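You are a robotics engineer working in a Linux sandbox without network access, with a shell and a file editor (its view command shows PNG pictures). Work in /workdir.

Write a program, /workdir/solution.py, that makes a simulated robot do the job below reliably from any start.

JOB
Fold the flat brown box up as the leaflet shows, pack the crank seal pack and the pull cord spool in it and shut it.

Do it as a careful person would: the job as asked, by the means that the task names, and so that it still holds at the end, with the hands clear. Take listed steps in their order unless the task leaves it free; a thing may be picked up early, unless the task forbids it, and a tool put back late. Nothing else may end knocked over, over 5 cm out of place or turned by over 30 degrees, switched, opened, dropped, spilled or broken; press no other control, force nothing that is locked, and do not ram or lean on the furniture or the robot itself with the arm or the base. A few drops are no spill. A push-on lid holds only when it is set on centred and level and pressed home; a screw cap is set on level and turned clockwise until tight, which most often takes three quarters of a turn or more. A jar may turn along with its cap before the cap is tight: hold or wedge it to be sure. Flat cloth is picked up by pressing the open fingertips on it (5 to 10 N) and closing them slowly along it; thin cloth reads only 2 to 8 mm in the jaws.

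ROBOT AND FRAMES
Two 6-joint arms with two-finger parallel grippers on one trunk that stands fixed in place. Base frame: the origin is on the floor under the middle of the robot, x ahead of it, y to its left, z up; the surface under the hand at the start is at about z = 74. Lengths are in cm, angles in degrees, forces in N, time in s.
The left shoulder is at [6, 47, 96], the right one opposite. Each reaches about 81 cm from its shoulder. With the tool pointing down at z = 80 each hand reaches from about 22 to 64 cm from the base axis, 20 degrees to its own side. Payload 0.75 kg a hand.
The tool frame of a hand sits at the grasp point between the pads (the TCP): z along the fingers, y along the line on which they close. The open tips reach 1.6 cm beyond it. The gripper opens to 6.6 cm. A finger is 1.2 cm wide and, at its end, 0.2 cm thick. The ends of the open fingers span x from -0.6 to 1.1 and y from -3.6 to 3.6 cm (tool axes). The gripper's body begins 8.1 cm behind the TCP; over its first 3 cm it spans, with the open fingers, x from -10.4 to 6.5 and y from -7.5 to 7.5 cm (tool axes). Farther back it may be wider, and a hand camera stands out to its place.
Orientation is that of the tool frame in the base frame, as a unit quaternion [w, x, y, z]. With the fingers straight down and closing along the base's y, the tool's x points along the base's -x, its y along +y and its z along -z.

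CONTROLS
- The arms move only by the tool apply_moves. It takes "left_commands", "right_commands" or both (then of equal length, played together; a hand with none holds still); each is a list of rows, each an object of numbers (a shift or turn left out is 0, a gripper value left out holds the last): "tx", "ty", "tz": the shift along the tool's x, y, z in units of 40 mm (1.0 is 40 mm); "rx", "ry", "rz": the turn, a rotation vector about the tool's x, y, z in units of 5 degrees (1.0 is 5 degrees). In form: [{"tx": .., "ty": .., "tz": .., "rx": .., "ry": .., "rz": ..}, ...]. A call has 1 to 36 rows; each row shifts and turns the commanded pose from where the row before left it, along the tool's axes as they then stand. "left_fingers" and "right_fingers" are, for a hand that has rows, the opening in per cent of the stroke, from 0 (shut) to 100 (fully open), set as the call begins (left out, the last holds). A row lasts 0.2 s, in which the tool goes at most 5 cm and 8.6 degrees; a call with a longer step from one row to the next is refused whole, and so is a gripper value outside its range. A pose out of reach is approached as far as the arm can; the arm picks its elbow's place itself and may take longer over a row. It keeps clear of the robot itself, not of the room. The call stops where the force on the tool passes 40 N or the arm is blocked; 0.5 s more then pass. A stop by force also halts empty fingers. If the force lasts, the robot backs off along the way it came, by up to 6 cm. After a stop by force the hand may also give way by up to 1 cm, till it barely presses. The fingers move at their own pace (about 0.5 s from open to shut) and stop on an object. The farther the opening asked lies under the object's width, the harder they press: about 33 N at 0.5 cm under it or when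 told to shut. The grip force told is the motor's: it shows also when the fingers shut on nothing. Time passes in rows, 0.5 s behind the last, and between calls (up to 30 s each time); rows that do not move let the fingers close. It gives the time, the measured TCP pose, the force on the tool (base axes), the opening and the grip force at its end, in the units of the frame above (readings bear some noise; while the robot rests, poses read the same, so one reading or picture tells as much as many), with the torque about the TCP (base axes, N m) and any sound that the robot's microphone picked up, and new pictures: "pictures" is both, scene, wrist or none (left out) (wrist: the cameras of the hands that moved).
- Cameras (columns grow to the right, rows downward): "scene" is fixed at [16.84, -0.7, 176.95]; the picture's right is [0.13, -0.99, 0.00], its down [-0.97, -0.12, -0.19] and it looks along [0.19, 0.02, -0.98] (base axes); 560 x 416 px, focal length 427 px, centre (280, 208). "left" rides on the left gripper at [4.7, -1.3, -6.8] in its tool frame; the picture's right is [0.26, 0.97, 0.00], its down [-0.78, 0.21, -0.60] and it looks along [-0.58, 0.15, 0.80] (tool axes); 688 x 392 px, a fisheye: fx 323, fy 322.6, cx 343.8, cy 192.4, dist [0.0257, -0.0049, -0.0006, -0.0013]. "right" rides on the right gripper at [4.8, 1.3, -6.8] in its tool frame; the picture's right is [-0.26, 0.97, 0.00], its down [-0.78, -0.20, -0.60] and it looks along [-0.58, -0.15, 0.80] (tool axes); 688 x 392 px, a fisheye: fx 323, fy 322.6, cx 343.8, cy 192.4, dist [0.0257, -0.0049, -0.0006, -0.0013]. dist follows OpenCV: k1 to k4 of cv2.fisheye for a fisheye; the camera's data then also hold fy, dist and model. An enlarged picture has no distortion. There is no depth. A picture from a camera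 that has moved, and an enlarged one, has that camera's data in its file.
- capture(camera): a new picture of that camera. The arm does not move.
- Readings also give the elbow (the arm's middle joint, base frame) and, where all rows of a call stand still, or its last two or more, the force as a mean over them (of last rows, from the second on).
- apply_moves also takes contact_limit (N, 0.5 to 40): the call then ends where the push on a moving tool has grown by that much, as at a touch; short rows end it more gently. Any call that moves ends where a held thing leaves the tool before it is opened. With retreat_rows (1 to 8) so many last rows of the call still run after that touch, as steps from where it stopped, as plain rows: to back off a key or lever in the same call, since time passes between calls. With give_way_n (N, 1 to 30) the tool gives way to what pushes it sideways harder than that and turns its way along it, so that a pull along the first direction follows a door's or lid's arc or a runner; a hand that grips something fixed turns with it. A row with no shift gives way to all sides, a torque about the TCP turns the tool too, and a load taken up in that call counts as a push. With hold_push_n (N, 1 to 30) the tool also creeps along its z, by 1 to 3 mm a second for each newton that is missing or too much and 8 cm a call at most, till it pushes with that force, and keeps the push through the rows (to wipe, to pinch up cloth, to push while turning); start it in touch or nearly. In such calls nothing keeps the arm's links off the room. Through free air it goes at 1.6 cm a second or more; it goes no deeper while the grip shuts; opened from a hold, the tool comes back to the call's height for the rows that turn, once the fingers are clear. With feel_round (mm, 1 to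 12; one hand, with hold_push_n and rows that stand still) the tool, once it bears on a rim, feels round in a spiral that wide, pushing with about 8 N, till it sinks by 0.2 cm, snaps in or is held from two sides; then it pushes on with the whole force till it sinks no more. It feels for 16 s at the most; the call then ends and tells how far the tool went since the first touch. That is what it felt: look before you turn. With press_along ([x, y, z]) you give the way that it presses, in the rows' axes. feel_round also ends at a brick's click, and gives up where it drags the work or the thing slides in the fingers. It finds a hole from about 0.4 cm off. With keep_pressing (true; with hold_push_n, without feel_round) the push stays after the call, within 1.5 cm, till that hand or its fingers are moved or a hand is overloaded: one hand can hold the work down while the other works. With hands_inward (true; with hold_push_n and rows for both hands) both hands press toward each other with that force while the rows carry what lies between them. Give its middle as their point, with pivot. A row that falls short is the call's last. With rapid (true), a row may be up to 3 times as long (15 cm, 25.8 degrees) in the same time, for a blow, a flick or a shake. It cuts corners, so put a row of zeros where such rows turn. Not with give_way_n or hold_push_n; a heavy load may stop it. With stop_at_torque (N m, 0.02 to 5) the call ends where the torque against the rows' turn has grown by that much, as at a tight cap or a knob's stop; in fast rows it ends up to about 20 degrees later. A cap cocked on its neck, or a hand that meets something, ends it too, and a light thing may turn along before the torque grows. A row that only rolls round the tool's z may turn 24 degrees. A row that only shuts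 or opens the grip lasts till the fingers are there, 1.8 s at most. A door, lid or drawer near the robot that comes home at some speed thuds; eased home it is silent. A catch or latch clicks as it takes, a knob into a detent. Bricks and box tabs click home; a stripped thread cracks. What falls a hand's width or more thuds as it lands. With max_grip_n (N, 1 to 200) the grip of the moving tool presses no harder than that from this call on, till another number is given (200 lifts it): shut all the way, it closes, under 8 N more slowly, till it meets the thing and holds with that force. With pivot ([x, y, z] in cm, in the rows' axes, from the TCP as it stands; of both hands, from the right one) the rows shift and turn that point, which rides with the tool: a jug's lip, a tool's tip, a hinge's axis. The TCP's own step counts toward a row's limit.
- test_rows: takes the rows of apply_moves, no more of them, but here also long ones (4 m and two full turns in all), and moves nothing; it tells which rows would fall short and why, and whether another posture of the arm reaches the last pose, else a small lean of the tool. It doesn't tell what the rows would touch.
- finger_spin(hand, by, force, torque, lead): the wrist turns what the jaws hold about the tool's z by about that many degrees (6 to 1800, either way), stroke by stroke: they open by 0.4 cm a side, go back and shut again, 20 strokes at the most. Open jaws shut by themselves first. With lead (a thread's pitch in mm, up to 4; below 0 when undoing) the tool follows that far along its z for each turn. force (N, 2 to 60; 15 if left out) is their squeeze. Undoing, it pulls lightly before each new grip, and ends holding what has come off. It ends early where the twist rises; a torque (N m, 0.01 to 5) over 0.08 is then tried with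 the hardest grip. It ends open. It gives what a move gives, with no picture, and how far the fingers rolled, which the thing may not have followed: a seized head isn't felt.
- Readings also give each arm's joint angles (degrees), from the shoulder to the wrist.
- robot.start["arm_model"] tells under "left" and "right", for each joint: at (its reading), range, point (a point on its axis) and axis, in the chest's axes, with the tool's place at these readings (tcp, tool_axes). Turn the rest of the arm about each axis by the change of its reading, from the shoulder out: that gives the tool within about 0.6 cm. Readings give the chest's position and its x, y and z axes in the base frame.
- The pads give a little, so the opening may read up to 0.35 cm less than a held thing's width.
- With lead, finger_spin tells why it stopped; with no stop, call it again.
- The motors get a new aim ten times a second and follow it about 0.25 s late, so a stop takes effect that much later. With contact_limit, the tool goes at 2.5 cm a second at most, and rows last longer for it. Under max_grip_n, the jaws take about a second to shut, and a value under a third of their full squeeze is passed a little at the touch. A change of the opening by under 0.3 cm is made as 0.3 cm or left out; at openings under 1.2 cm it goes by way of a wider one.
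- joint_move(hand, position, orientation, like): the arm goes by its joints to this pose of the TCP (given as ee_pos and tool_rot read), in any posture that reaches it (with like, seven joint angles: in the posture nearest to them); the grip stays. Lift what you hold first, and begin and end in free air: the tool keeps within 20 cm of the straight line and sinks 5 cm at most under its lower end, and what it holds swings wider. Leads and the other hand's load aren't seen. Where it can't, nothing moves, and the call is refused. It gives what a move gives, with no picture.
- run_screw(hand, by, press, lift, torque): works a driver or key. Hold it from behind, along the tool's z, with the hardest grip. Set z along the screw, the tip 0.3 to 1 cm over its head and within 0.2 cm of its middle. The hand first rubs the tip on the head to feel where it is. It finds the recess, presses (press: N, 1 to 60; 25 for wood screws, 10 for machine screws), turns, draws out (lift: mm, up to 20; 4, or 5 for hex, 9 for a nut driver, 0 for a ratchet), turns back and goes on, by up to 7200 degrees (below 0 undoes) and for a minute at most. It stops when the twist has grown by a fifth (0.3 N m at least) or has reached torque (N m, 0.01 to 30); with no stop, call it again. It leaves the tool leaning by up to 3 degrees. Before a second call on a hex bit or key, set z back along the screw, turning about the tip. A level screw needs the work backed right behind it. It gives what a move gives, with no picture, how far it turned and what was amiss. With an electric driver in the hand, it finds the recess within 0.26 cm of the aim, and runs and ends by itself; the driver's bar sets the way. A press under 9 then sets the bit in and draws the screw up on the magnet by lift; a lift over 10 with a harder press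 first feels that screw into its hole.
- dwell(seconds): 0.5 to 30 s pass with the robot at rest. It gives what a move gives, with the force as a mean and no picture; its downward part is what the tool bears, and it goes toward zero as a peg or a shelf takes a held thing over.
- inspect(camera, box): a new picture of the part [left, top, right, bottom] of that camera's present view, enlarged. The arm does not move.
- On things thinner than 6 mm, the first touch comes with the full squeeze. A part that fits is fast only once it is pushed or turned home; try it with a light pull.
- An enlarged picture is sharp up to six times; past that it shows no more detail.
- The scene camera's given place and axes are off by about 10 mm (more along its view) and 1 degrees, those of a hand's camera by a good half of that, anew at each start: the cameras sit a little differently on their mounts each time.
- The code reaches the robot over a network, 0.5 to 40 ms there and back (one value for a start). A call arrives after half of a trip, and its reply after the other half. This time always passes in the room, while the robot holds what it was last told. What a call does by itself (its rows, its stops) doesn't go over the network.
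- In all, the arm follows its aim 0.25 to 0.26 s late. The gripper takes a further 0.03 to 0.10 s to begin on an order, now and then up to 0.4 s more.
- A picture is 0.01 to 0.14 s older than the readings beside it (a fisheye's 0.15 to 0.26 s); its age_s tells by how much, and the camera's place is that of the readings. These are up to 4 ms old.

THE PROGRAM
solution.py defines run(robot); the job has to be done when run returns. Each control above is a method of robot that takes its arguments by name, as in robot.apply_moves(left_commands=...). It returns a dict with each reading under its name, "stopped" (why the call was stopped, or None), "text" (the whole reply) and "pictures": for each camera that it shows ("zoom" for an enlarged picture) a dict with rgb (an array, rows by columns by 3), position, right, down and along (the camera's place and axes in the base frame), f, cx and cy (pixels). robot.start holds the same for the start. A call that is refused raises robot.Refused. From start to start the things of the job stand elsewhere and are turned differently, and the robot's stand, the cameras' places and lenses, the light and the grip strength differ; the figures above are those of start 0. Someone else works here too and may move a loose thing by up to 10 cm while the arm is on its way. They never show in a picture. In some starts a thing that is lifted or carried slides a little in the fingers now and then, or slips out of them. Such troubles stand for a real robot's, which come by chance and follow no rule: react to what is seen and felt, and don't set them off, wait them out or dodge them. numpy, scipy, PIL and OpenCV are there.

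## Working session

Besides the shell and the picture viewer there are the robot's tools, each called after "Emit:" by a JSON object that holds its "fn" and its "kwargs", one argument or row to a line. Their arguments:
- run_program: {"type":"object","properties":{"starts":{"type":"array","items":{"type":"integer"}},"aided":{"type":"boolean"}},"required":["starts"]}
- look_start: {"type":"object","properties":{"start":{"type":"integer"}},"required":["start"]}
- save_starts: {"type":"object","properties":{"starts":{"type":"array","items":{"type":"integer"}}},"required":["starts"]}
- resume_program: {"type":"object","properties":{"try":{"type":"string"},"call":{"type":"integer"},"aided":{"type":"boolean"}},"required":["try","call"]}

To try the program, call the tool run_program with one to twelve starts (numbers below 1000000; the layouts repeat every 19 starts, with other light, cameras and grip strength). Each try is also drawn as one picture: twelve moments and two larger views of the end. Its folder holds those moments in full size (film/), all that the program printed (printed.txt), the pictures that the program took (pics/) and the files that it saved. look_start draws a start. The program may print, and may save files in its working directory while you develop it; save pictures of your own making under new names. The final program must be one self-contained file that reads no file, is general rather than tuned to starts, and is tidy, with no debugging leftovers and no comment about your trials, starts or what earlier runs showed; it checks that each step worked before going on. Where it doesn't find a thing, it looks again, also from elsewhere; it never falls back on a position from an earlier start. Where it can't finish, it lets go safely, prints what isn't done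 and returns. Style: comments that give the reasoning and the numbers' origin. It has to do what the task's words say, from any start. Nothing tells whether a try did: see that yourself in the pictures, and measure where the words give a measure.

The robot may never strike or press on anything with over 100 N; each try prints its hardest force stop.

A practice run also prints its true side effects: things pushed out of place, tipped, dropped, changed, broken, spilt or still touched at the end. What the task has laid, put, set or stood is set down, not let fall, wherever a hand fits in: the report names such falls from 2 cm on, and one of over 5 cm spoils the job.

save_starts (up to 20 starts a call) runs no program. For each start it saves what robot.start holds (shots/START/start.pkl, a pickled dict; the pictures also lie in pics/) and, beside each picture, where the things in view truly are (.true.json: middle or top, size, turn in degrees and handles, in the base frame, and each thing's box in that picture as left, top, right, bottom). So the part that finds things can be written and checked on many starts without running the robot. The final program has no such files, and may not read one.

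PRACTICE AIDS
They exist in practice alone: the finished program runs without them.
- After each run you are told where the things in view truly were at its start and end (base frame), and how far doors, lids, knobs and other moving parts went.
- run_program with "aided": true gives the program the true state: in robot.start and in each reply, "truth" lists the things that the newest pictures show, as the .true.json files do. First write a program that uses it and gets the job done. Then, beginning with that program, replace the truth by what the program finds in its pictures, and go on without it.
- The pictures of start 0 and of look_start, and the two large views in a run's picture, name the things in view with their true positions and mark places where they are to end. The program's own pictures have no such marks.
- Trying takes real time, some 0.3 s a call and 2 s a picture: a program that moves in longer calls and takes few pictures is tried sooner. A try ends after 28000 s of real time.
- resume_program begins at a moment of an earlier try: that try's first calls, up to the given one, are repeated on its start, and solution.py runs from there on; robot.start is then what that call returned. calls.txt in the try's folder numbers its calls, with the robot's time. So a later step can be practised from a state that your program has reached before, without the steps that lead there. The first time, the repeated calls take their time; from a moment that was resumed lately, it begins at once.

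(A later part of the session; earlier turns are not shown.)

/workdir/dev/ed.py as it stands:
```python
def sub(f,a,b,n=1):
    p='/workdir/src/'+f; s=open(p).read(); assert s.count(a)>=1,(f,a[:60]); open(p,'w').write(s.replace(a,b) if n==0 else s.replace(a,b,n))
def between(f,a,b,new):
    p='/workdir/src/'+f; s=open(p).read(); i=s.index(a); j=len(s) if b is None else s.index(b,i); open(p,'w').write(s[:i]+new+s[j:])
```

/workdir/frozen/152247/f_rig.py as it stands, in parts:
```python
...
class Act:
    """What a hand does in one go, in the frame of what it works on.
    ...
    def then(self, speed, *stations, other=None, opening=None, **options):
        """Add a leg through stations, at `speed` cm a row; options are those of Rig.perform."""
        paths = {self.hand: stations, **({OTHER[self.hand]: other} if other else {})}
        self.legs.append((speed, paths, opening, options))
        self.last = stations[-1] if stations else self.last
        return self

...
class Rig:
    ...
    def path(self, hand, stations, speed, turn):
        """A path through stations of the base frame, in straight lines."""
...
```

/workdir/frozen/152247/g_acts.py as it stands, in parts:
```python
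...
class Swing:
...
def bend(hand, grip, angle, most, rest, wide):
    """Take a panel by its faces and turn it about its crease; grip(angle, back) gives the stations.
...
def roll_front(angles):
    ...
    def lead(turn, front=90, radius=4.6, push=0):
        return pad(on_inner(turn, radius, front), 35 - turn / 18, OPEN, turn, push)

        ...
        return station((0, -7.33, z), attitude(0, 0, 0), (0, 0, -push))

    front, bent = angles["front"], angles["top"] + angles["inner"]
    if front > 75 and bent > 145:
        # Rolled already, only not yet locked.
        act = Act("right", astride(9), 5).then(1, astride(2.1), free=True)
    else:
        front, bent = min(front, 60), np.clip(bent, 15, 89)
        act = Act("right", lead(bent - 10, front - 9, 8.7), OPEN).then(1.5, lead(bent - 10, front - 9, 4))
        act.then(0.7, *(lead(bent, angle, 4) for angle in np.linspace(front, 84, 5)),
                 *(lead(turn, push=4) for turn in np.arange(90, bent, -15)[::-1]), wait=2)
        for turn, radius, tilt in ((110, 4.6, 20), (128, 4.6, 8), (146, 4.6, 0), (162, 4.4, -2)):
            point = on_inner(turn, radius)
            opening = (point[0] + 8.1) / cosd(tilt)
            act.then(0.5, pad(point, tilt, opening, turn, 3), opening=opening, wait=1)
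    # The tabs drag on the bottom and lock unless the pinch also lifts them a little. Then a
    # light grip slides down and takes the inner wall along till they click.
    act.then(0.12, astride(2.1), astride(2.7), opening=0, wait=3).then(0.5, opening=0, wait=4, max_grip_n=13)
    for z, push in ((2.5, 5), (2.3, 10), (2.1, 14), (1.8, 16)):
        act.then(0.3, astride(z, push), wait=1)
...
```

```bash
cd /workdir && python3 - <<'E'
import sys; sys.path.insert(0,'dev')
from ed import *
sub('g_acts.py','''        act = Act("right", lead(bent - 10, front - 9, 8.7), OPEN).then(1.5, lead(bent - 10, front - 9, 4))
        act.then(0.7, *(lead(bent, angle, 4) for angle in np.linspace(front, 84, 5)),
                 *(lead(turn, push=4) for turn in np.arange(90, bent, -15)[::-1]), wait=2)
''','''        act = Act("right", lead(bent - 10, front - 9, 8.7), OPEN).then(1.5, lead(bent - 10, front - 9, 1.4))
        act.then(0.7, *(lead(bent, angle, 1.4) for angle in np.linspace(front, 84, 5)))
        # Of the two top creases, the one that gives first grows softer and takes the whole bend. That has
        # to be the front wall's: so the finger pushes close to them, and drags outward as it goes.
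        for turn, radius, push in ((30, 1.4, 11), (45, 1.5, 12), (60, 1.7, 11), (75, 1.9, 10), (90, 2.2, 9), (102, 2.6, 8), (100, 4.6, 4)):
            if turn > bent:
                act.then(0.3, lead(turn, 90, radius, push))
''')
E
sh dev/mk.sh "[('053_start8',289),('053_start3',277),('053_start12',316)],steps=1"; for s in 0 2 11; do echo == $s; grep -A60 "STEP shut" runs/053_start$s/log.txt | head -44 | cut -c1-260; done
```

```text
== 0
STEP shut the lid call 555 t908 cpu93 {'inner': 99, 'back': 32, 'top': 80, 'side+': 89, 'be+': 87, 'front': 90, 'side-': 90, 'be-': 89, 'fe+': 90, 'fe-': 90, 'wing+': 96, 'flap': 58, 'wing-': 94}
PLAN 0.0 [38.46 -2.88 -1.06] () [0.   0.02]
WAY 0 left 0.0
#556 t911 n11 L[ 0.   35.69  5.75] e[-0.1  -0.3   0.06] F[3 0 2] o6.6
#557 t915 n20 R[ -0. -11.   7.] e[-0.13  0.23  0.11] F[-4 -3  2] o0.0
SEEN #561 S+L+R s0 fit348 mis18.1 [38.28 -2.93 -1.2 ] d[-0.22 -0.13 -0.2 ] be- 86.6~2.9(89.2) cpu94
#562 t920 n9 L[ 0.   26.93  3.56] e[-0.27 -0.01 -0.05] F[-4  3  2] o6.6 R[-0.  -8.   4.3] e[-0.01  0.17  0.09] F[-3 -4  4] o0.0 box[38.5 -2.3 -1. ]
#563 t924 n20 L[ 0.  10.1  8.3] e[-0.04  0.35 -0.34] F[-5  5  4] o6.6 back=90 be+=90 lid=4
#564 t928 n17 L[0.   5.78 5.97] e[-0.24  0.2  -0.58] F[-4  6  5] o6.6 lid=68
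#565 t931 n11 L[0.   5.78 5.97] e[-0.2   0.16 -0.61] F[-4  5  4] o6.6 R[-0.   -8.27 12.88] e[-0.16  0.01  0.09] F[-4 -4  0] o0.0
#566 t932 n3 L[0.   5.72 6.  ] e[-0.25  0.18 -0.69] F[-3  5  3] o6.6 R[-0.   -7.67 11.78] e[-0.1   0.05  0.06] F[-4 -3  2] o0.0
#567 t933 n2 L[0.   5.72 6.  ] e[-0.23  0.15 -0.66] F[-3  4  3] o6.6 R[-0.   -7.18 11.01] e[-0.05  0.06  0.03] F[-4 -4  1] o0.0
#568 t934 n2 L[0.   5.72 6.  ] e[-0.23  0.14 -0.67] F[-4  5  3] o6.6 R[-0.   -6.47 10.39] e[-0.1   0.22  0.16] F[-5 -6  2] o0.0 flap=64
#569 t935 n3 L[0.   5.72 6.  ] e[ 0.04  0.43 -0.7 ] F[-3  9  7] o6.6 R[-0.   -5.44  9.96] e[ 0.35 -0.2   0.1 ] F[ -5 -15   4] o0.0 back=86 lid=76 flap=71 box[38.8 -2.4  0. ]
#570 t936 n3 L[0.   5.71 5.53] e[ 0.18  0.47 -0.52] F[-3 11  8] o6.6 R[-0.   -5.74  8.81] e[0.41 0.05 0.44] F[ 1 -8  4] o0.0 lid=81 wing+=95 flap=69 wing-=93
#571 t937 n3 L[0.  5.7 5.1] e[ 0.22  0.54 -0.59] F[-3  7  6] o6.6 R[-0.   -6.05  7.63] e[ 0.51 -0.08  0.31] F[ 0 -8  6] o0.0 lid=83 flap=61
#572 t938 n3 L[0.   5.69 4.77] e[ 0.22  0.54 -0.51] F[-5  8  9] o6.6 R[-0.   -6.47  6.69] e[0.48 0.13 0.65] F[ 1 -7 10] o0.0 lid=85 flap=57
#573 t940 n6 L[0.   5.68 4.45] e[ 0.2   0.47 -0.38] F[-4  5  8] o6.6 R[ -0. -12.   9.] e[-0.13  0.26 -0.07] F[ 5  4 -4] o0.0 back=88 lid=86 flap=46
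#574 t942 n9 L[0.   5.68 4.45] e[ 0.23  0.43 -0.36] F[-4  6  9] o6.6 R[-0.  -5.5  9.5] e[-0.02  0.09 -0.08] F[-1 -2  2] o0.0
#575 t950 n34 L[0.   5.65 3.62] e[ 0.36  0.29 -0.11] F[-3  3  9] o6.6 R[-0.   -5.5   6.05] e[-0.23 -0.11 -0.18] F[ 1 -2  9] o0.0 lid=94 flap=-55
#576 t953 n13 L[ 0.   12.3  13.45] e[-0.08 -0.01 -0.11] F[ 6 -4 -3] o6.6
#577 t955 n9 L[ 0.   12.3  13.45] e[-0.2   0.07 -0.12] F[ 4 -4 -3] o6.6 R[-0.  -5.5 12. ] e[ 0.02  0.12 -0.05] F[-1  0 -3] o0.0 back=86 lid=73 flap=-10 box[39.1 -2.3  0. ]
SEEN #581 S+L+R s0 fit362 mis8.5 [38.82 -2.47  0.2 ] d[-0.28 -0.17  0.2 ] back 86.3~0.4(85.9) lid 73.0~0.4(73.2) flap 86.8~1.6(-9.5) be+ 85.0~0.6(89.4) wing+ 96.8~0.7(94.1) be- 85.1~0.6(89.4) cpu96
RESULT shut the lid True 159.3
PLAN 0.0 [38.82 -2.47  0.2 ] () [0.   0.02]
WAY 1 left 0.02
#582 t961 n14 R[ -9.5  -34.06  32.5 ] e[ 0.18  0.16 -0.18] F[4 3 2] o6.6 back=82 lid=57 flap=-8
#583 t962 n5 L[ 0.   -4.8  20.22] e[-0.31  0.19 -0.34] F[-6  7 -1] o6.6
#584 t966 n18 R[ -0. -11.   7.] e[-0.12  0.36  0.29] F[2 0 2] o0.0
SEEN #588 S+L+R s0 fit243 mis47.5 [38.84 -2.33  0.1 ] d[-0.26 -0.03  0.1 ] back 85.4~0.3(82.2) lid 73.9~0.4(57.3) flap 82.5~0.9(-7.9) be+ 84.9~0.6(89.1) wing+ 96.8~0.7(94.1) be- 85.1~0.6(89.3) cpu97
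SEEN #588 S+L+R s1 fit242 mis47.9 [38.84 -2.32  0.1 ] d[-0.26 -0.02  0.1 ] back 85.4~0.3(82.2) lid 73.9~0.4(57.3) flap 83.2~1.0(-7.9) be+ 84.9~0.6(89.1) wing+ 96.8~0.7(94.1) be- 85.1~0.6(89.3) cpu98
SEEN #588 S+L+R s2 fit264 mis26.9 [38.84 -2.44  0.14] d[-0.26 -0.14  0.14] back 82.4~0.5(82.2) lid 56.9~0.6(57.3) flap 86.9~15.1(-7.9) be+ 85.0~15.0(89.1) wing+ 86.9~10.6(94.1) be- 84.9~15.0(89.3) wing- 108.5~13.0(92.3) cpu100
#589 t975 n13 L[-9.35 38.26 32.39] e[ 0.43 -0.25 -0.02] F[ 5 -2  2] o6.6
#590 t979 n18 R[ -9.5  -34.06  32.5 ] e[ 0.13 -0.04 -0.34] F[ 1  0 -4] o6.6
SEEN #592 S s0 fit220 mis1.5 [38.72 -2.4  -0.02] d[-0.38 -0.1  -0.02] back 85.1~0.3(82.2) lid 74.3~0.4(57.3) flap 81.3~0.8(-7.9) be+ 84.8~0.6(89.1) wing+ 96.8~0.7(94.1) be- 85.1~0.6(89.3) cpu101
PLAN 0.0 [38.72 -2.4  -0.02] () [0.   0.02]
WAY 1 left 0.02
#593 t983 n12 L[ 0.   -4.66 20.31] e[-0.12  0.28 -0.37] F[-5  7  0] o6.6
#594 t988 n18 R[ -0. -11.   7.] e[-0.28  0.18  0.21] F[0 0 2] o0.0
SEEN #598 S+L+R s0 fit256 mis47.2 [38.87 -2.36  0.05] d[-0.23 -0.06  0.05] lid 74.7~0.3(57.3) flap 80.3~0.6(-7.9) be+ 84.8~0.6(89.1) wing+ 96.8~0.7(94.1) be- 85.1~0.6(89.3) cpu101
SEEN #598 S+L+R s1 fit256 mis47.4 [38.87 -2.36  0.05] d[-0.23 -0.06  0.05] lid 74.7~0.3(57.3) flap 80.3~0.6(-7.9) be+ 84.8~0.6(89.1) wing+ 96.8~0.7(94.1) be- 85.1~0.6(89.3) cpu103
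SEEN #598 S+L+R s2 fit287 mis23.3 [38.84 -2.44  0.12] d[-0.26 -0.14  0.12] back 82.6~0.5(82.2) lid 56.8~0.6(57.3) flap 60.5~1.9(-7.9) be+ 84.8~15.0(89.1) wing+ 90.9~10.1(94.1) be- 84.9~15.0(89.3) wing- 108.6~13.0(92.3) cpu105
#599 t995 n12 L[-9.39 38.14 32.39] e[ 0.18 -0.22  0.11] F[ 5 -2  3] o6.6
#600 t1000 n18 R[ -9.28 -34.17  32.5 ] e[ 0.03 -0.   -0.31] F[ 0  2 -4] o6.5
== 2
STEP shut the lid call 557 t989 cpu118 {'be-': 89, 'side-': 90, 'back': 31, 'wing-': 93, 'fe-': 90, 'front': 90, 'be+': 88, 'side+': 90, 'top': 81, 'wing+': 92, 'inner': 99, 'flap': 58, 'fe+': 90}
PLAN 0.0 [37.81  1.08 -2.13] () [0.   0.02]
WAY 0 left 0.0
#558 t992 n11 L[-0.   35.82  5.32] e[ 0.02 -0.04  0.02] F[2 1 2] o6.6
#559 t997 n22 R[ -0. -11.   7.] e[-0.11  0.39  0.19] F[2 2 2] o0.0
SEEN #563 S+L+R s0 fit374 mis17.3 [37.81  1.11 -2.13] d[ 0.31  0.01 -0.13] be- 86.4~2.9(89.4) cpu119
#564 t1001 n9 L[-0.   27.02  3.3 ] e[ 0.    0.06 -0.11] F[-5  1  2] o6.6 R[-0.  -8.   4.3] e[-0.06  0.24  0.04] F[-4 -4  2] o0.0 box[37.5  1.6 -3. ]
#565 t1006 n21 L[-0.  10.1  8.3] e[ 0.18  0.28 -0.17] F[-5  4  3] o6.6 back=90 lid=4 be+=90 flap=58
#566 t1010 n17 L[-0.    5.78  5.97] e[-0.08  0.32 -0.61] F[-5  8  6] o6.6 be-=90 lid=68
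#567 t1013 n11 L[-0.    5.78  5.97] e[-0.09  0.13 -0.6 ] F[-4  4  4] o6.6 R[-0.   -8.27 12.91] e[-0.03  0.03 -0.06] F[-5 -3  1] o0.0
#568 t1014 n3 L[-0.    5.72  6.  ] e[-0.09  0.12 -0.61] F[-4  4  4] o6.6 R[-0.   -7.68 11.81] e[-0.08  0.07 -0.02] F[-4 -4  2] o0.0 box[37.4  1.3 -3. ]
#569 t1015 n2 L[-0.    5.72  6.  ] e[-0.09  0.1  -0.61] F[-2  3  4] o6.6 R[-0.   -7.18 11.01] e[-0.05  0.05 -0.02] F[-5 -3  2] o0.0
#570 t1016 n2 L[-0.    5.72  6.  ] e[-0.1   0.1  -0.65] F[-2  5  3] o6.6 R[-0.   -6.47 10.39] e[-0.14  0.22  0.13] F[-5 -8  3] o0.0 flap=71
#571 t1017 n3 L[-0.    5.72  6.  ] e[ 0.29  0.47 -0.68] F[-3 13  7] o6.6 R[-0.   -5.44  9.96] e[ 0.47 -0.19  0.15] F[ -6 -17   5] o0.0 back=86 lid=76 flap=73 box[37.9  1.3 -1. ]
#572 t1018 n3 L[-0.    5.71  5.53] e[ 0.43  0.54 -0.48] F[-2  9  7] o6.6 R[-0.   -5.74  8.8 ] e[0.56 0.06 0.5 ] F[  0 -10   7] o0.0 wing-=92 lid=81 wing+=91 flap=68
#573 t1019 n3 L[-0.   5.7  5.1] e[ 0.5   0.64 -0.49] F[-1  8  7] o6.6 R[-0.   -6.05  7.63] e[ 0.65 -0.01  0.48] F[  1 -10   7] o0.0 lid=83 flap=63 box[38.1  1.6 -1. ]
#574 t1020 n3 L[-0.    5.69  4.77] e[ 0.5   0.62 -0.42] F[-4  8  7] o6.6 R[-0.   -6.47  6.69] e[0.59 0.15 0.69] F[ 1 -8  8] o0.0 lid=84 flap=59
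#575 t1022 n6 L[-0.    5.68  4.45] e[ 0.45  0.56 -0.33] F[-3  6  8] o6.6 R[ -0. -12.   9.] e[-0.    0.34  0.03] F[ 5  4 -5] o0.0 back=88 lid=86 flap=46
#576 t1025 n9 L[-0.    5.68  4.45] e[ 0.46  0.52 -0.32] F[-3  4  8] o6.6 R[ 0.  -5.5  9.5] e[-0.02 -0.11 -0.08] F[-1 -2  2] o0.0
#577 t1032 n34 L[-0.    5.65  3.62] e[ 0.55  0.36 -0.09] F[-3  5 10] o6.6 R[ 0.   -5.5   6.05] e[-0.06 -0.05 -0.18] F[ 1  0 10] o0.0 lid=94 flap=-55
#578 t1035 n13 L[-0.   12.3  13.45] e[ 0.13  0.09 -0.24] F[ 6 -3 -4] o6.6
#579 t1038 n9 L[-0.   12.3  13.45] e[ 0.06  0.11 -0.21] F[ 5 -3 -3] o6.6 R[ 0.  -5.5 12. ] e[-0.09  0.06 -0.08] F[ 0  1 -3] o0.0 back=86 lid=73 flap=-10
SEEN #583 S+L+R s0 fit385 mis4.7 [38.32  1.41 -1.32] d[0.22 0.01 0.68] back 85.9~0.4(85.9) lid 73.2~0.4(73.1) flap 90.1~1.7(-9.8) be+ 84.9~0.6(89.4) wing+ 92.8~0.8(90.2) be- 84.8~0.6(89.4) cpu121
RESULT shut the lid True 159.1
PLAN 0.0 [38.32  1.41 -1.32] () [0.   0.02]
WAY 1 left 0.02
#584 t1043 n14 R[ -7.22 -37.41  32.33] e[ 0.2  -0.23 -0.18] F[5 3 2] o6.6 back=82 lid=58 inner=98 flap=-8
#585 t1045 n5 L[-0.   -4.7  20.28] e[ 0.18  0.22 -0.39] F[-6  5  0] o6.6
#586 t1049 n18 R[ -0. -11.   7.] e[-0.13  0.24  0.06] F[1 1 3] o0.0
SEEN #590 S+L+R s0 fit298 mis48.3 [38.32  1.57 -1.35] d[0.22 0.17 0.65] back 85.1~0.3(82.3) lid 74.0~0.4(57.5) flap 88.8~1.5(-8.1) be+ 84.8~0.6(89.2) wing+ 92.8~0.8(90.2) be- 84.8~0.6(89.1) cpu122
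SEEN #590 S+L+R s1 fit298 mis48.6 [38.32  1.58 -1.35] d[0.22 0.18 0.65] back 85.1~0.3(82.3) lid 74.0~0.4(57.5) flap 88.8~1.5(-8.1) be+ 84.8~0.6(89.2) wing+ 92.8~0.8(90.2) be- 84.8~0.6(89.1) cpu123
SEEN #590 S+L+R s2 fit356 mis29.4 [38.28  1.47 -1.27] d[0.18 0.07 0.73] back 82.5~0.5(82.3) lid 57.3~0.6(57.5) flap 85.3~4.2(-8.1) be+ 84.9~15.0(89.2) wing+ 73.0~2.4(90.2) be- 83.5~14.8(89.1) wing- 90.9~3.8(91.3) cpu124
#591 t1057 n12 L[-9.38 34.36 32.42] e[ 0.1  -0.25 -0.05] F[ 4 -2  2] o6.6
#592 t1061 n18 R[ -7.22 -37.41  32.33] e[-0.04 -0.33 -0.25] F[ 0  0 -4] o6.6
SEEN #594 S s0 fit231 mis4.4 [38.12  1.44 -1.51] d[0.02 0.04 0.49] back 85.0~0.3(82.3) lid 74.2~0.4(57.5) flap 88.1~1.6(-8.1) be+ 84.8~0.6(89.2) wing+ 92.8~0.8(90.2) be- 84.8~0.6(89.1) cpu125
PLAN 0.0 [38.12  1.44 -1.51] () [0.   0.02]
WAY 1 left 0.02
#595 t1065 n12 L[-0.   -4.59 20.35] e[ 0.06  0.16 -0.39] F[-5  6  0] o6.6
#596 t1069 n18 R[ -0. -11.   7.] e[-0.18  0.37  0.2 ] F[1 0 2] o0.0
SEEN #600 S+L+R s0 fit302 mis47.4 [38.15  1.54 -1.27] d[0.05 0.14 0.73] lid 74.7~0.3(57.5) flap 87.5~1.3(-8.1) be+ 84.8~0.6(89.2) wing+ 92.8~0.8(90.2) be- 84.8~0.6(89.1) cpu126
SEEN #600 S+L+R s1 fit301 mis51.8 [38.4   1.53 -1.34] d[0.3  0.13 0.66] lid 74.7~0.3(57.5) flap 87.3~1.2(-8.1) be+ 84.8~0.6(89.2) wing+ 92.8~0.8(90.2) be- 84.8~0.6(89.1) cpu127
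SEEN #600 S+L+R s2 fit359 mis28.4 [38.28  1.44 -1.26] d[0.18 0.04 0.74] back 82.5~0.5(82.3) lid 57.2~0.6(57.5) flap 85.6~4.1(-8.1) be+ 84.8~15.0(89.2) wing+ 74.5~2.6(90.2) be- 83.6~14.8(89.1) wing- 89.6~4.4(91.3) cpu130
#601 t1078 n12 L[-9.29 34.31 32.41] e[-0.06 -0.01  0.  ] F[ 5 -2  2] o6.6
#602 t1083 n18 R[ -6.9  -37.46  32.33] e[-0.09 -0.2  -0.23] F[ 0  1 -3] o6.6
== 11
STEP shut the lid call 475 t810 cpu76 {'side-': 90, 'back': 30, 'be-': 89, 'front': 90, 'fe-': 90, 'side+': 90, 'top': 80, 'be+': 88, 'wing-': 92, 'inner': 99, 'fe+': 90, 'wing+': 94, 'flap': 58}
PLAN 0.0 [36.23  0.79 -2.55] () [0.   0.02]
WAY 0 left 0.0
#476 t813 n11 L[-0.   35.97  4.78] e[-0.06 -0.03 -0.18] F[2 0 2] o6.6
#477 t818 n18 R[  0. -11.   7.] e[0.12 0.05 0.26] F[0 1 1] o0.0
SEEN #481 S+L+R s0 fit398 mis20.6 [36.36  0.68 -2.53] d[0.06 0.48 0.47] be+ 85.1~1.8(88.1) be- 86.3~3.0(89.2) cpu77
SEEN #481 S+L+R s1 fit398 mis20.6 [36.37  0.67 -2.53] d[0.07 0.47 0.47] be+ 85.1~1.8(88.1) be- 86.3~3.0(89.2) cpu79
SEEN #481 S+L+R s2 fit400 mis20.6 [36.37  0.65 -2.51] d[0.07 0.45 0.49] back 29.7~0.9(30.1) lid -0.2~1.3(-0.6) flap 56.6~1.1(58.0) be+ 79.0~10.8(88.1) wing+ 95.4~0.7(94.3) be- 86.5~14.8(89.2) wing- 93.8~4.4(91.5) cpu82
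#482 t827 n11 L[-8.49 35.33 32.26] e[ 0.04  0.19 -0.17] F[ 0  0 -3] o6.6
#483 t832 n25 R[ -4.83 -35.97  32.54] e[-0.1  -0.04 -0.44] F[ 1 -1 -4] o6.6
SEEN #485 S s0 fit328 mis19.7 [36.2   0.86 -2.58] d[-0.1   0.66  0.42] be+ 85.1~1.8(88.1) be- 86.3~3.0(89.2) cpu82
PLAN 0.0 [36.2   0.86 -2.58] () [0.   0.02]
WAY 0 left 0.0
#486 t836 n11 L[-0.   35.98  4.77] e[ 0.1  -0.08 -0.21] F[2 0 3] o6.6
#487 t842 n25 R[  0. -11.   7.] e[-0.1   0.09  0.16] F[1 0 2] o0.0
SEEN #491 S+L+R s0 fit399 mis20.5 [36.27  0.55 -2.56] d[-0.03  0.35  0.44] be+ 84.9~1.8(88.1) be- 86.3~3.0(89.2) cpu83
SEEN #491 S+L+R s1 fit399 mis20.5 [36.27  0.53 -2.56] d[-0.03  0.33  0.44] be+ 84.9~1.8(88.1) be- 86.3~3.0(89.2) cpu84
SEEN #491 S+L+R s2 fit399 mis20.6 [36.26  0.51 -2.55] d[-0.04  0.31  0.45] back 28.9~1.0(30.1) lid 0.9~1.4(-0.6) flap 56.3~1.1(58.0) be+ 79.0~10.7(88.1) wing+ 95.3~0.7(94.3) be- 87.1~15.1(89.2) wing- 98.6~4.3(91.5) cpu87
#492 t850 n11 L[-8.47 35.26 32.26] e[ 0.1   0.11 -0.19] F[ 0 -1 -4] o6.6
#493 t856 n25 R[ -4.78 -36.04  32.54] e[-0.04 -0.08 -0.07] F[ 1  0 -4] o6.6
SEEN #495 S s0 fit327 mis19.7 [36.19  0.89 -2.57] d[-0.11  0.69  0.43] be+ 84.9~1.8(88.1) be- 86.3~3.0(89.2) cpu87
PLAN 0.0 [36.19  0.89 -2.57] () [0.   0.02]
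WAY 0 left 0.0
#496 t860 n11 L[-0.   35.98  4.76] e[-0.03  0.02  0.02] F[2 0 3] o6.6
#497 t866 n25 R[  0. -11.   7.] e[-0.02  0.06  0.09] F[ 1 -1  2] o0.0
SEEN #501 S+L+R s0 fit400 mis20.3 [36.31  0.6  -2.51] d[0.01 0.4  0.49] be+ 84.7~1.8(88.1) be- 86.3~3.0(89.2) cpu88
SEEN #501 S+L+R s1 fit401 mis20.3 [36.31  0.58 -2.51] d[0.01 0.38 0.49] be+ 84.7~1.8(88.1) be- 86.3~3.0(89.2) cpu90
SEEN #501 S+L+R s2 fit404 mis20.3 [36.3   0.56 -2.51] d[-0.    0.36  0.49] back 29.3~0.9(30.1) lid 0.3~1.3(-0.6) flap 56.5~1.0(58.0) be+ 78.8~10.7(88.1) wing+ 95.4~0.7(94.3) be- 87.3~15.0(89.2) wing- 94.6~14.8(91.5) cpu92
#502 t875 n11 L[-8.45 35.24 32.26] e[-0.01  0.2  -0.23] F[ 1  1 -3] o6.6
#503 t880 n25 R[ -4.77 -36.06  32.54] e[ 0.19 -0.14 -0.11] F[ 1  1 -3] o6.6
SEEN #505 S s0 fit329 mis19.7 [36.18  0.89 -2.57] d[-0.12  0.69  0.43] be+ 84.8~1.8(88.1) be- 86.2~3.0(89.2) cpu92
PLAN 0.0 [36.18  0.89 -2.57] () [0.   0.02]
WAY 0 left 0.0
#506 t884 n11 L[-0.   35.98  4.75] e[-0.1  -0.19 -0.24] F[3 1 3] o6.6
#507 t890 n25 R[  0. -11.   7.] e[-0.38  0.13  0.16] F[1 0 2] o0.0
SEEN #511 S+L+R s0 fit403 mis20.3 [36.26  0.57 -2.54] d[-0.04  0.37  0.46] be+ 84.6~1.8(88.1) be- 86.3~3.0(89.2) cpu93
SEEN #511 S+L+R s1 fit396 mis20.3 [36.34  0.65 -2.49] d[0.04 0.45 0.51] be+ 84.6~1.8(88.1) be- 86.2~3.0(89.2) cpu95
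SEEN #511 S+L+R s2 fit398 mis20.3 [36.31  0.6  -2.48] d[0.01 0.4  0.52] back 29.5~0.9(30.1) lid 0.2~1.3(-0.6) flap 56.3~1.1(58.0) be+ 78.5~10.7(88.1) wing+ 95.3~0.7(94.3) be- 87.3~15.0(89.2) wing- 98.0~4.3(91.5) cpu98
#512 t899 n11 L[-8.46 35.24 32.26] e[-0.01  0.01 -0.22] F[ 1  0 -4] o6.6
#513 t905 n25 R[ -4.77 -36.07  32.54] e[ 0.14 -0.17 -0.13] F[ 1  0 -3] o6.6
SEEN #515 S s0 fit331 mis19.7 [36.2   0.71 -2.51] d[-0.1   0.51  0.49] be+ 84.7~1.8(88.1) be- 86.2~3.0(89.2) cpu98
PLAN 0.0 [36.2   0.71 -2.51] () [0.   0.02]
WAY 0 left 0.0
#516 t909 n11 L[-0.   35.98  4.74] e[-0.29 -0.31  0.1 ] F[2 0 2] o6.6
```

Emit:
{"fn": "resume_program", "kwargs": {
  "try": "053_start8",
  "call": 289,
  "aided": true
}}

```text
start 8: the program ran to its end; ended at 577 s after 36 calls; force stops 0; side effects: pb is still touched; picture: runs/054_start8/film.png
truly, at the start (base frame, cm): flat brown box middle [28.1, 8.7, 74.1], turned -37.0 degrees; crank seal pack middle [34.2, -18.2, 74.9], turned -53.0 degrees; flat brown box inside top [28.2, 8.8, 74.3], turned -37.0 degrees; pull cord spool middle [47.6, -17.6, 75.0], turned 134.0 degrees; flat brown box back wall middle [34.4, 17.1, 74.1], turned to -0.0 degrees (shut 90.0, open 0.0); flat brown box right back ear middle [43.5, 10.0, 74.1], turned to 0.0 degrees (shut 90.0, open 0.0); flat brown box lid middle [40.4, 25.2, 74.1], turned to -0.0 degrees (shut 90.0, open 0.0); flat brown box right lid wing middle [48.9, 19.3, 74.1], turned to 0.0 degrees (shut 90.0, open 0.0); flat brown box right side middle [37.4, 1.8, 74.1], turned to -0.0 degrees (shut 90.0, open 0.0); flat brown box left back ear middle [24.9, 23.8, 74.1], turned to 0.0 degrees (shut 90.0, open 0.0); flat brown box left lid wing middle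 [32.2, 31.7, 74.1], turned to 0.0 degrees (shut 90.0, open 0.0); flat brown box lid flap middle [46.1, 32.9, 74.1], turned to 0.0 degrees (shut 90.0, open 0.0); flat brown box left side middle [18.8, 15.5, 74.1], turned to -0.0 degrees (shut 90.0, open 0.0); flat brown box front wall middle [21.8, 0.2, 74.1], turned to -0.0 degrees (shut 90.0, open 0.0); flat brown box right front ear middle [31.2, -6.5, 74.1], turned to -0.0 degrees (shut 90.0, open 0.0); leaflet middle [68.4, 24.4, 87.3], turned -102.0 degrees
truly, at the end (base frame, cm): flat brown box middle [34.0, 4.3, 74.1], turned -8.0 degrees; crank seal pack middle [31.1, -28.4, 74.9], turned -59.0 degrees; flat brown box inside top [34.0, 4.5, 74.3], turned -8.0 degrees; pull cord spool middle [47.6, -17.6, 75.0], turned 134.0 degrees; flat brown box back wall middle [35.4, 14.8, 74.2], turned to 0.2 degrees (shut 90.0, open 0.0); flat brown box wall top middle [33.0, -2.9, 80.0], turned to 79.8 degrees (shut 90.0, open 0.0); flat brown box right back ear middle [40.6, 11.0, 77.1], turned to 88.0 degrees (shut 90.0, open 0.0); flat brown box left back ear middle [29.3, 12.5, 77.1], turned to 88.1 degrees (shut 90.0, open 0.0); flat brown box inner wall middle [33.1, -2.6, 77.2], turned to 99.4 degrees (shut 90.0, open 0.0); flat brown box front wall middle [33.0, -3.3, 77.1], turned to 89.6 degrees (shut 90.0, open 0.0); flat brown box right front ear middle [38.7, -3.7, 77.1], turned to 89.6 degrees (shut 90.0, open 0.0); flat brown box right side middle [42.6, 3.2, 77.1], turned to 89.8 degrees (shut 90.0, open 0.0); flat brown box left side middle [25.4, 5.5, 77.1], turned to 89.7 degrees (shut 90.0, open 0.0); flat brown box left front ear middle [27.3, -2.2, 77.1], turned to 89.6 degrees (shut 90.0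, open 0.0); flat brown box lid middle [36.7, 24.8, 74.2], turned to -0.2 degrees (shut 90.0, open 0.0); flat brown box right lid wing middle [47.1, 23.8, 74.2], turned to 0.2 degrees (shut 90.0, open 0.0)
truly, parts that move: flat brown box back wall turns from 90 (shut) to 0 (open) degrees: -0 at the start, -0.7 to 0.6 on the way, 0.2 at the end; flat brown box right back ear turns from 90 (shut) to 0 (open) degrees: 0 at the start, -68.4 to 154.7 on the way, 88 at the end; flat brown box lid turns from 90 (shut) to 0 (open) degrees: -0 at the start, -0.2 to 0.6 on the way, -0.2 at the end; flat brown box right lid wing turns from 90 (shut) to 0 (open) degrees: 0 at the start, 0 to 0.2 on the way, 0.2 at the end; flat brown box right side turns from 90 (shut) to 0 (open) degrees: -0 at the start, -0 to 158.1 on the way, 89.8 at the end; flat brown box left back ear turns from 90 (shut) to 0 (open) degrees: 0 at the start, -56.2 to 155.7 on the way, 88.1 at the end; flat brown box left lid wing turns from 90 (shut) to 0 (open) degrees: 0 at the start, 0 to 0.2 on the way, 0.2 at the end; flat brown box lid flap turns from 90 (shut) to 0 (open) degrees: 0 at the start, 0 to 0 on the way, 0 at the end
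```

```bash
cd /workdir && cut -c1-200 runs/054_start8/log.txt; for s in 1 5; do echo == $s; grep -A60 "STEP shut" runs/053_start$s/log.txt | head -30 | cut -c1-260; done
```

```text
STEP roll the front wall over the ears call 289 t527 cpu1 {'be+': 88, 'side+': 86, 'be-': 88, 'side-': 86, 'front': 46, 'fe+': 88, 'inner': 18, 'top': 4, 'fe-': 89}
PLAN 0.78 [34.97  4.11 -7.64] () [0.]
WAY 0 right 0.0
#290 t536 n12 L[-0.13  4.37  8.82] e[-0.1  -0.2   0.23] F[ 0  0 -4] o0.0 be+=88 side+=86 be-=88 side-=86 front=44 fe+=88 inner=18 top=4 fe-=89 box[34.2  4.4 -7. ]
SEEN #293 S+L s0 fit256 mis1.2 [34.73  4.14 -7.68] d[ 0.53 -0.26 -0.68] top 9.1~1.6(3.9) inner 13.6~1.6(18.0) side- 83.4~0.5(86.3) cpu8
#294 t539 n4 L[-0.   4.5  1.5] e[-0.19 -0.06 -0.01] F[-4  3  3] o0.0
#295 t542 n10 L[-0.   4.5  0.3] e[-0.1  -0.06  0.06] F[ 8 -4 21] o0.0
#296 t543 n2 R[ -0.   -21.68   8.57] e[-0.19  0.39 -0.05] F[ 4  5 -3] o6.6
SEEN #299 S+R s0 fit310 mis1.9 [34.81  4.13 -7.57] d[ 0.61 -0.27 -0.57] top 9.6~1.5(3.9) inner 13.8~1.5(18.0) side- 83.5~0.4(86.3) cpu9
#300 t546 n5 R[ -0.   -16.89   3.04] e[-0.07 -0.07 -0.07] F[-3 -4  4] o6.6
#301 t550 n15 R[ -0.   -10.69   6.26] e[-0.05 -0.03 -0.01] F[-4 -6  2] o6.6 front=84 fe+=89
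#302 t551 n4 R[-0.   -9.66  6.2 ] e[-0.38  0.22 -0.11] F[-4 -8  2] o6.5 front=90 fe+=90 inner=24 top=10 fe-=90
#303 t552 n2 R[-0.   -9.22  6.09] e[-0.34  0.17 -0.23] F[ -4 -10   6] o6.5 inner=33 top=16
#304 t553 n2 R[-0.   -8.72  5.91] e[-0.36 -0.04 -0.31] F[-4 -9  8] o6.6 inner=37 top=24
#305 t554 n2 R[-0.   -8.27  5.55] e[-0.34 -0.2  -0.38] F[-5 -8  7] o6.6 fe+=91 top=41 fe-=92
#306 t555 n3 R[-0.   -7.83  5.05] e[-0.36 -0.43 -0.56] F[-5 -8  8] o6.6 fe+=94 top=62 fe-=94
#307 t556 n3 R[-0.   -7.42  4.49] e[-0.23 -0.44 -0.54] F[-5 -7  8] o6.6 top=73 fe-=95
#308 t558 n7 R[-0.   -5.45  4.23] e[-0.03 -0.38 -0.34] F[-4 -7  4] o6.6 side+=88 side-=88 fe+=92 inner=31 top=70 fe-=93
#309 t559 n3 R[-0.   -5.41  4.05] e[-0.01 -0.2  -0.18] F[-4 -7  4] o5.7 inner=34 top=75
#310 t560 n3 R[-0.   -5.71  3.32] e[ 0.03 -0.12 -0.03] F[-4 -8  4] o4.8 side+=89 side-=89 inner=35 top=91
#311 t562 n3 R[-0.   -6.2   2.54] e[0.09 0.1  0.21] F[-4 -8  5] o3.6 front=89 fe+=90 inner=45 top=97 fe-=90
#312 t563 n3 R[-0.   -6.79  2.08] e[0.09 0.26 0.22] F[0 0 1] o2.5 inner=62 stopped in row 3 (right hand): the held thing left the tool; the commanded pose is now the measured one
#313 t564 n1 L[-0.06  4.5   0.3 ] e[-0.13 -0.02  0.05] F[ 8 -4 24] o0.0 R[-0.   -6.79  2.08] e[ 0.11  0.1  -0.01] F[ 4 14  1] o2.5 inner=64
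#314 t567 n14 R[-0.   -7.33  2.7 ] e[-0.09  0.09 -0.26] F[  3  12 -13] o0.8 front=90 inner=110 top=70
#315 t568 n4 R[-0.   -7.33  2.7 ] e[-0.11  0.06 -0.21] F[  5  14 -13] o0.8
#316 t569 n3 R[-0.   -7.33  2.5 ] e[-0.08  0.04 -0.08] F[2 7 4] o0.8
#317 t570 n3 R[-0.   -7.33  2.3 ] e[-0.07  0.05  0.09] F[ 2  8 14] o0.9 inner=108 top=73
#318 t572 n3 R[-0.   -7.33  2.1 ] e[-0.08  0.01  0.2 ] F[ 0  2 12] o0.9 inner=100 top=80
#319 t573 n2 R[-0.   -7.33  1.8 ] e[-0.07  0.04  0.49] F[ 2  6 18] o0.9 heard: click, click
#320 t574 n3 R[-0.07 -7.29  2.29] e[-0.02  0.03 -0.  ] F[ 1  8 -9] o0.9
#321 t575 n3 R[-0.07 -7.29  2.29] e[0.3  0.31 0.89] F[ 1  3 -3] o3.0 inner=99
#322 t576 n5 R[-0.   -7.33  9.  ] e[ 0.1  -0.1   0.53] F[ 0 -2 -4] o3.0
SEEN #325 S+R s0 fit289 mis2.2 [34.47  4.22 -7.89] d[ 0.47 -0.08  0.11] cpu9
RESULT roll the front wall over the ears True 2

STEP lift the lid's edge call 325 t577 cpu9 {'be+': 88, 'side+': 90, 'be-': 88, 'side-': 90, 'front': 90, 'fe+': 90, 'inner': 99, 'top': 80, 'fe-': 90}
END cpu9
== 1
STEP shut the lid call 481 t844 cpu86 {'front': 90, 'top': 81, 'fe-': 90, 'side-': 89, 'inner': 98, 'fe+': 90, 'side+': 90, 'back': 32, 'be-': 89, 'be+': 89, 'wing-': 93, 'flap': 58, 'wing+': 97}
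PLAN 0.0 [34.7  -2.3  -8.23] () [0.   0.02]
WAY 0 left 0.0
#482 t848 n16 L[-0.   35.72  5.63] e[0.34 0.06 0.21] F[2 1 3] o6.6
#483 t852 n18 R[ -0. -11.   7.] e[-0.09  0.18  0.06] F[-3 -3  2] o0.0
SEEN #487 S+L+R s0 fit262 mis9.3 [34.61 -2.37 -8.38] d[ 0.11  0.03 -0.38] be- 84.1~2.8(89.1) cpu87
#488 t856 n9 L[-0.   26.95  3.49] e[-0.01  0.14 -0.07] F[-5  1  3] o6.6 R[-0.  -8.   4.3] e[ 0.01  0.19 -0.08] F[-3 -3  4] o0.0 box[34.6 -2.  -9. ]
#489 t861 n20 L[-0.  10.1  8.3] e[ 0.11  0.38 -0.15] F[-6  5  3] o6.6 back=90 lid=4 flap=58
#490 t865 n17 L[-0.    5.78  5.97] e[-0.21  0.29 -0.46] F[-5  6  6] o6.6 be-=90 be+=90 lid=66
#491 t867 n11 L[-0.    5.78  5.97] e[-0.23  0.21 -0.53] F[-5  5  4] o6.6 R[-0.   -8.27 12.94] e[-0.11  0.15 -0.2 ] F[-2 -4  2] o0.0
#492 t868 n3 L[-0.    5.72  6.  ] e[-0.23  0.18 -0.56] F[-2  4  4] o6.6 R[-0.   -7.69 11.83] e[-0.04  0.2  -0.13] F[-4 -4  1] o0.0
#493 t870 n2 L[-0.    5.72  6.  ] e[-0.23  0.17 -0.56] F[-3  3  2] o6.6 R[-0.   -7.18 11.01] e[ 0.01  0.09 -0.15] F[-3 -4  2] o0.0
#494 t870 n2 L[-0.    5.72  6.  ] e[-0.22  0.18 -0.57] F[-3  6  3] o6.6 R[-0.   -6.47 10.39] e[0.05 0.17 0.04] F[ -4 -10   4] o0.0 flap=73
#495 t872 n3 L[-0.    5.72  6.  ] e[ 0.09  0.55 -0.64] F[-5 11  8] o6.6 R[-0.   -5.44  9.96] e[ 0.63 -0.03  0.17] F[ -4 -21   8] o0.0 back=86 lid=74 flap=89
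#496 t873 n3 L[-0.    5.71  5.53] e[ 0.15  0.54 -0.2 ] F[-7 10 11] o6.6 R[-0.   -5.74  8.8 ] e[0.33 0.22 0.14] F[ 1 -5  3] o0.0 flap=104 box[34.9 -2.  -8. ]
#497 t874 n3 L[-0.   5.7  5.1] e[ 0.27  0.44 -0.03] F[-6  8 11] o6.6 R[-0.   -6.05  7.63] e[0.06 0.35 0.02] F[ 1 -2  3] o0.0 lid=76 flap=110 wing+=96
#498 t875 n3 L[-0.    5.69  4.77] e[ 0.29  0.46 -0.16] F[-3  3  8] o6.6 R[-0.   -6.47  6.69] e[0.05 0.3  0.06] F[ 0 -3  2] o0.0 lid=81 wing-=92 flap=102
#499 t877 n6 L[-0.    5.68  4.45] e[ 0.3   0.39 -0.28] F[-2  3  5] o6.6 R[ -0. -12.   9.] e[-0.07  0.2  -0.05] F[ 3  4 -3] o0.0 back=87 lid=86 flap=92
#500 t879 n9 L[-0.    5.68  4.45] e[ 0.3   0.39 -0.35] F[-2  3  6] o6.6 R[-0.  -5.5  9.5] e[-0.09 -0.01 -0.2 ] F[-1 -1  2] o0.0
#501 t886 n34 L[-0.    5.65  3.62] e[ 0.25  0.36 -0.23] F[-4  3 10] o6.6 R[-0.   -5.5   6.05] e[-0.34 -0.24 -0.49] F[ 1  0 10] o0.0 inner=98 lid=95 flap=85
#502 t890 n13 L[-0.   12.3  13.45] e[ 0.11  0.03 -0.  ] F[ 6 -2 -4] o6.6
#503 t892 n9 L[-0.   12.3  13.45] e[0.04 0.06 0.02] F[ 5 -3 -3] o6.6 R[-0.  -5.5 12. ] e[ 0.04  0.14 -0.16] F[ 0 -1 -5] o0.0
SEEN #507 S+L+R s0 fit391 mis0.0 [35.11 -2.01 -8.34] d[ 0.21  0.19 -0.34] back 89.1~0.5(88.0) lid 88.2~0.4(94.7) flap 79.3~8.8(85.2) be+ 85.3~0.6(89.5) be- 84.1~0.6(89.5) cpu88
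RESULT shut the lid True 177.4
#508 t898 n14 L[-26.82  20.55  32.41] e[-0.13 -0.17 -0.24] F[ 0  0 -3] o6.6
#509 t901 n13 R[  0.11 -34.54  32.44] e[ 0.17  0.08 -0.15] F[5 3 2] o6.6
END cpu88
== 5
STEP shut the lid call 493 t849 cpu94 {'inner': 99, 'side-': 89, 'fe-': 90, 'top': 80, 'front': 90, 'be-': 89, 'back': 32, 'fe+': 90, 'side+': 90, 'wing-': 93, 'be+': 88, 'flap': 58, 'wing+': 96}
PLAN 0.0 [34.44 -0.52 -9.36] () [0.   0.02]
WAY 0 left 0.0
#494 t852 n10 L[ 0.   35.65  5.87] e[-0.07 -0.2  -0.19] F[1 0 2] o6.6
#495 t857 n24 R[  0. -11.   7.] e[-0.22  0.01  0.03] F[-2 -5  2] o0.0
SEEN #499 S+L+R s0 fit412 mis15.1 [34.26 -0.37 -9.51] d[ 0.06 -0.17  0.49] be- 85.9~2.9(88.6) cpu95
#500 t862 n9 L[ 0.   26.9   3.65] e[ 0.11  0.16 -0.1 ] F[1 1 2] o6.6 R[ 0.  -8.   4.3] e[-0.03  0.02 -0.09] F[-2 -5  4] o0.0
#501 t866 n20 L[ 0.  10.1  8.3] e[ 0.13  0.42 -0.07] F[-6  4  3] o6.6 back=89 be+=90 lid=4 flap=57 box[ 34.2   0.1 -10. ]
#502 t870 n17 L[0.   5.78 5.97] e[-0.16  0.23 -0.29] F[-5  6  6] o6.6 back=90 lid=64
#503 t873 n11 L[0.   5.78 5.97] e[-0.18  0.09 -0.34] F[-5  5  5] o6.6 R[ 0.   -8.27 12.97] e[-0.01 -0.03 -0.09] F[-4 -6  2] o0.0
#504 t874 n3 L[0.   5.72 6.  ] e[-0.2   0.16 -0.4 ] F[-3  4  4] o6.6 R[ 0.   -7.71 11.86] e[-0.01  0.06 -0.01] F[-3 -5  2] o0.0
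#505 t875 n2 L[0.   5.72 6.  ] e[-0.17  0.13 -0.37] F[-4  5  4] o6.6 R[ 0.   -7.18 11.01] e[-0.01  0.14  0.1 ] F[-3 -6  2] o0.0
#506 t876 n2 L[0.   5.72 6.  ] e[-0.17  0.14 -0.39] F[-3  6  4] o6.6 R[ 0.   -6.47 10.39] e[0.02 0.07 0.15] F[ -4 -10   4] o0.0 lid=66 flap=75
#507 t877 n3 L[0.   5.72 6.  ] e[-0.01  0.42 -0.49] F[-5 12  6] o6.6 R[ 0.   -5.44  9.96] e[ 0.37 -0.03  0.37] F[ -4 -20   8] o0.0 back=86 lid=74 flap=89
#508 t878 n3 L[0.   5.71 5.53] e[ 0.15  0.36 -0.06] F[-4  9 10] o6.6 R[ 0.   -5.74  8.81] e[0.26 0.17 0.37] F[ 2 -4  3] o0.0 lid=72 flap=108
#509 t879 n3 L[0.  5.7 5.1] e[0.2  0.31 0.08] F[-4  6  9] o6.6 R[ 0.   -6.05  7.63] e[0.11 0.35 0.25] F[ 1 -2  4] o0.0 wing-=92 lid=75 flap=112 box[34.5 -0.1 -9. ]
#510 t880 n3 L[0.   5.69 4.77] e[ 0.2   0.29 -0.1 ] F[-3  3  7] o6.6 R[ 0.   -6.47  6.7 ] e[0.01 0.26 0.17] F[ 1 -1  3] o0.0 lid=80 flap=106 wing+=95
#511 t882 n6 L[0.   5.68 4.45] e[ 0.12  0.3  -0.3 ] F[-3  4  6] o6.6 R[  0. -12.   9.] e[-0.01  0.31 -0.06] F[ 3  5 -4] o0.0 back=87 lid=86 flap=92
#512 t884 n9 L[0.   5.68 4.45] e[ 0.11  0.3  -0.35] F[-3  4  5] o6.6 R[ 0.  -5.5  9.5] e[-0.04 -0.02 -0.1 ] F[1 0 3] o0.0
#513 t892 n34 L[0.   5.65 3.62] e[ 0.11  0.27 -0.22] F[-4  5 10] o6.6 R[ 0.   -5.5   6.05] e[-0.29 -0.28 -0.45] F[ 0 -3 13] o0.0 lid=95 flap=85
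#514 t895 n13 L[ 0.   12.3  13.45] e[0.07 0.13 0.15] F[ 6 -3 -2] o6.6
#515 t897 n9 L[ 0.   12.3  13.45] e[0.02 0.17 0.16] F[ 5 -4 -4] o6.6 R[ 0.  -5.5 12. ] e[-0.26 -0.01 -0.18] F[-2 -1 -5] o0.0
SEEN #519 S+L+R s0 fit463 mis0.6 [34.71 -0.21 -9.45] d[ 0.21 -0.11 -0.45] back 89.1~0.3(88.0) lid 88.3~0.3(94.7) flap 78.5~1.1(85.2) be+ 84.4~0.5(89.5) be- 84.4~0.5(89.5) cpu96
RESULT shut the lid True 177.4
#520 t902 n11 L[-11.11  34.3   32.5 ] e[0.11 0.05 0.06] F[ 0  0 -3] o6.6
#521 t906 n13 R[  1.37 -36.45  32.47] e[-0.05  0.19 -0.11] F[5 5 4] o6.5
END cpu96
```

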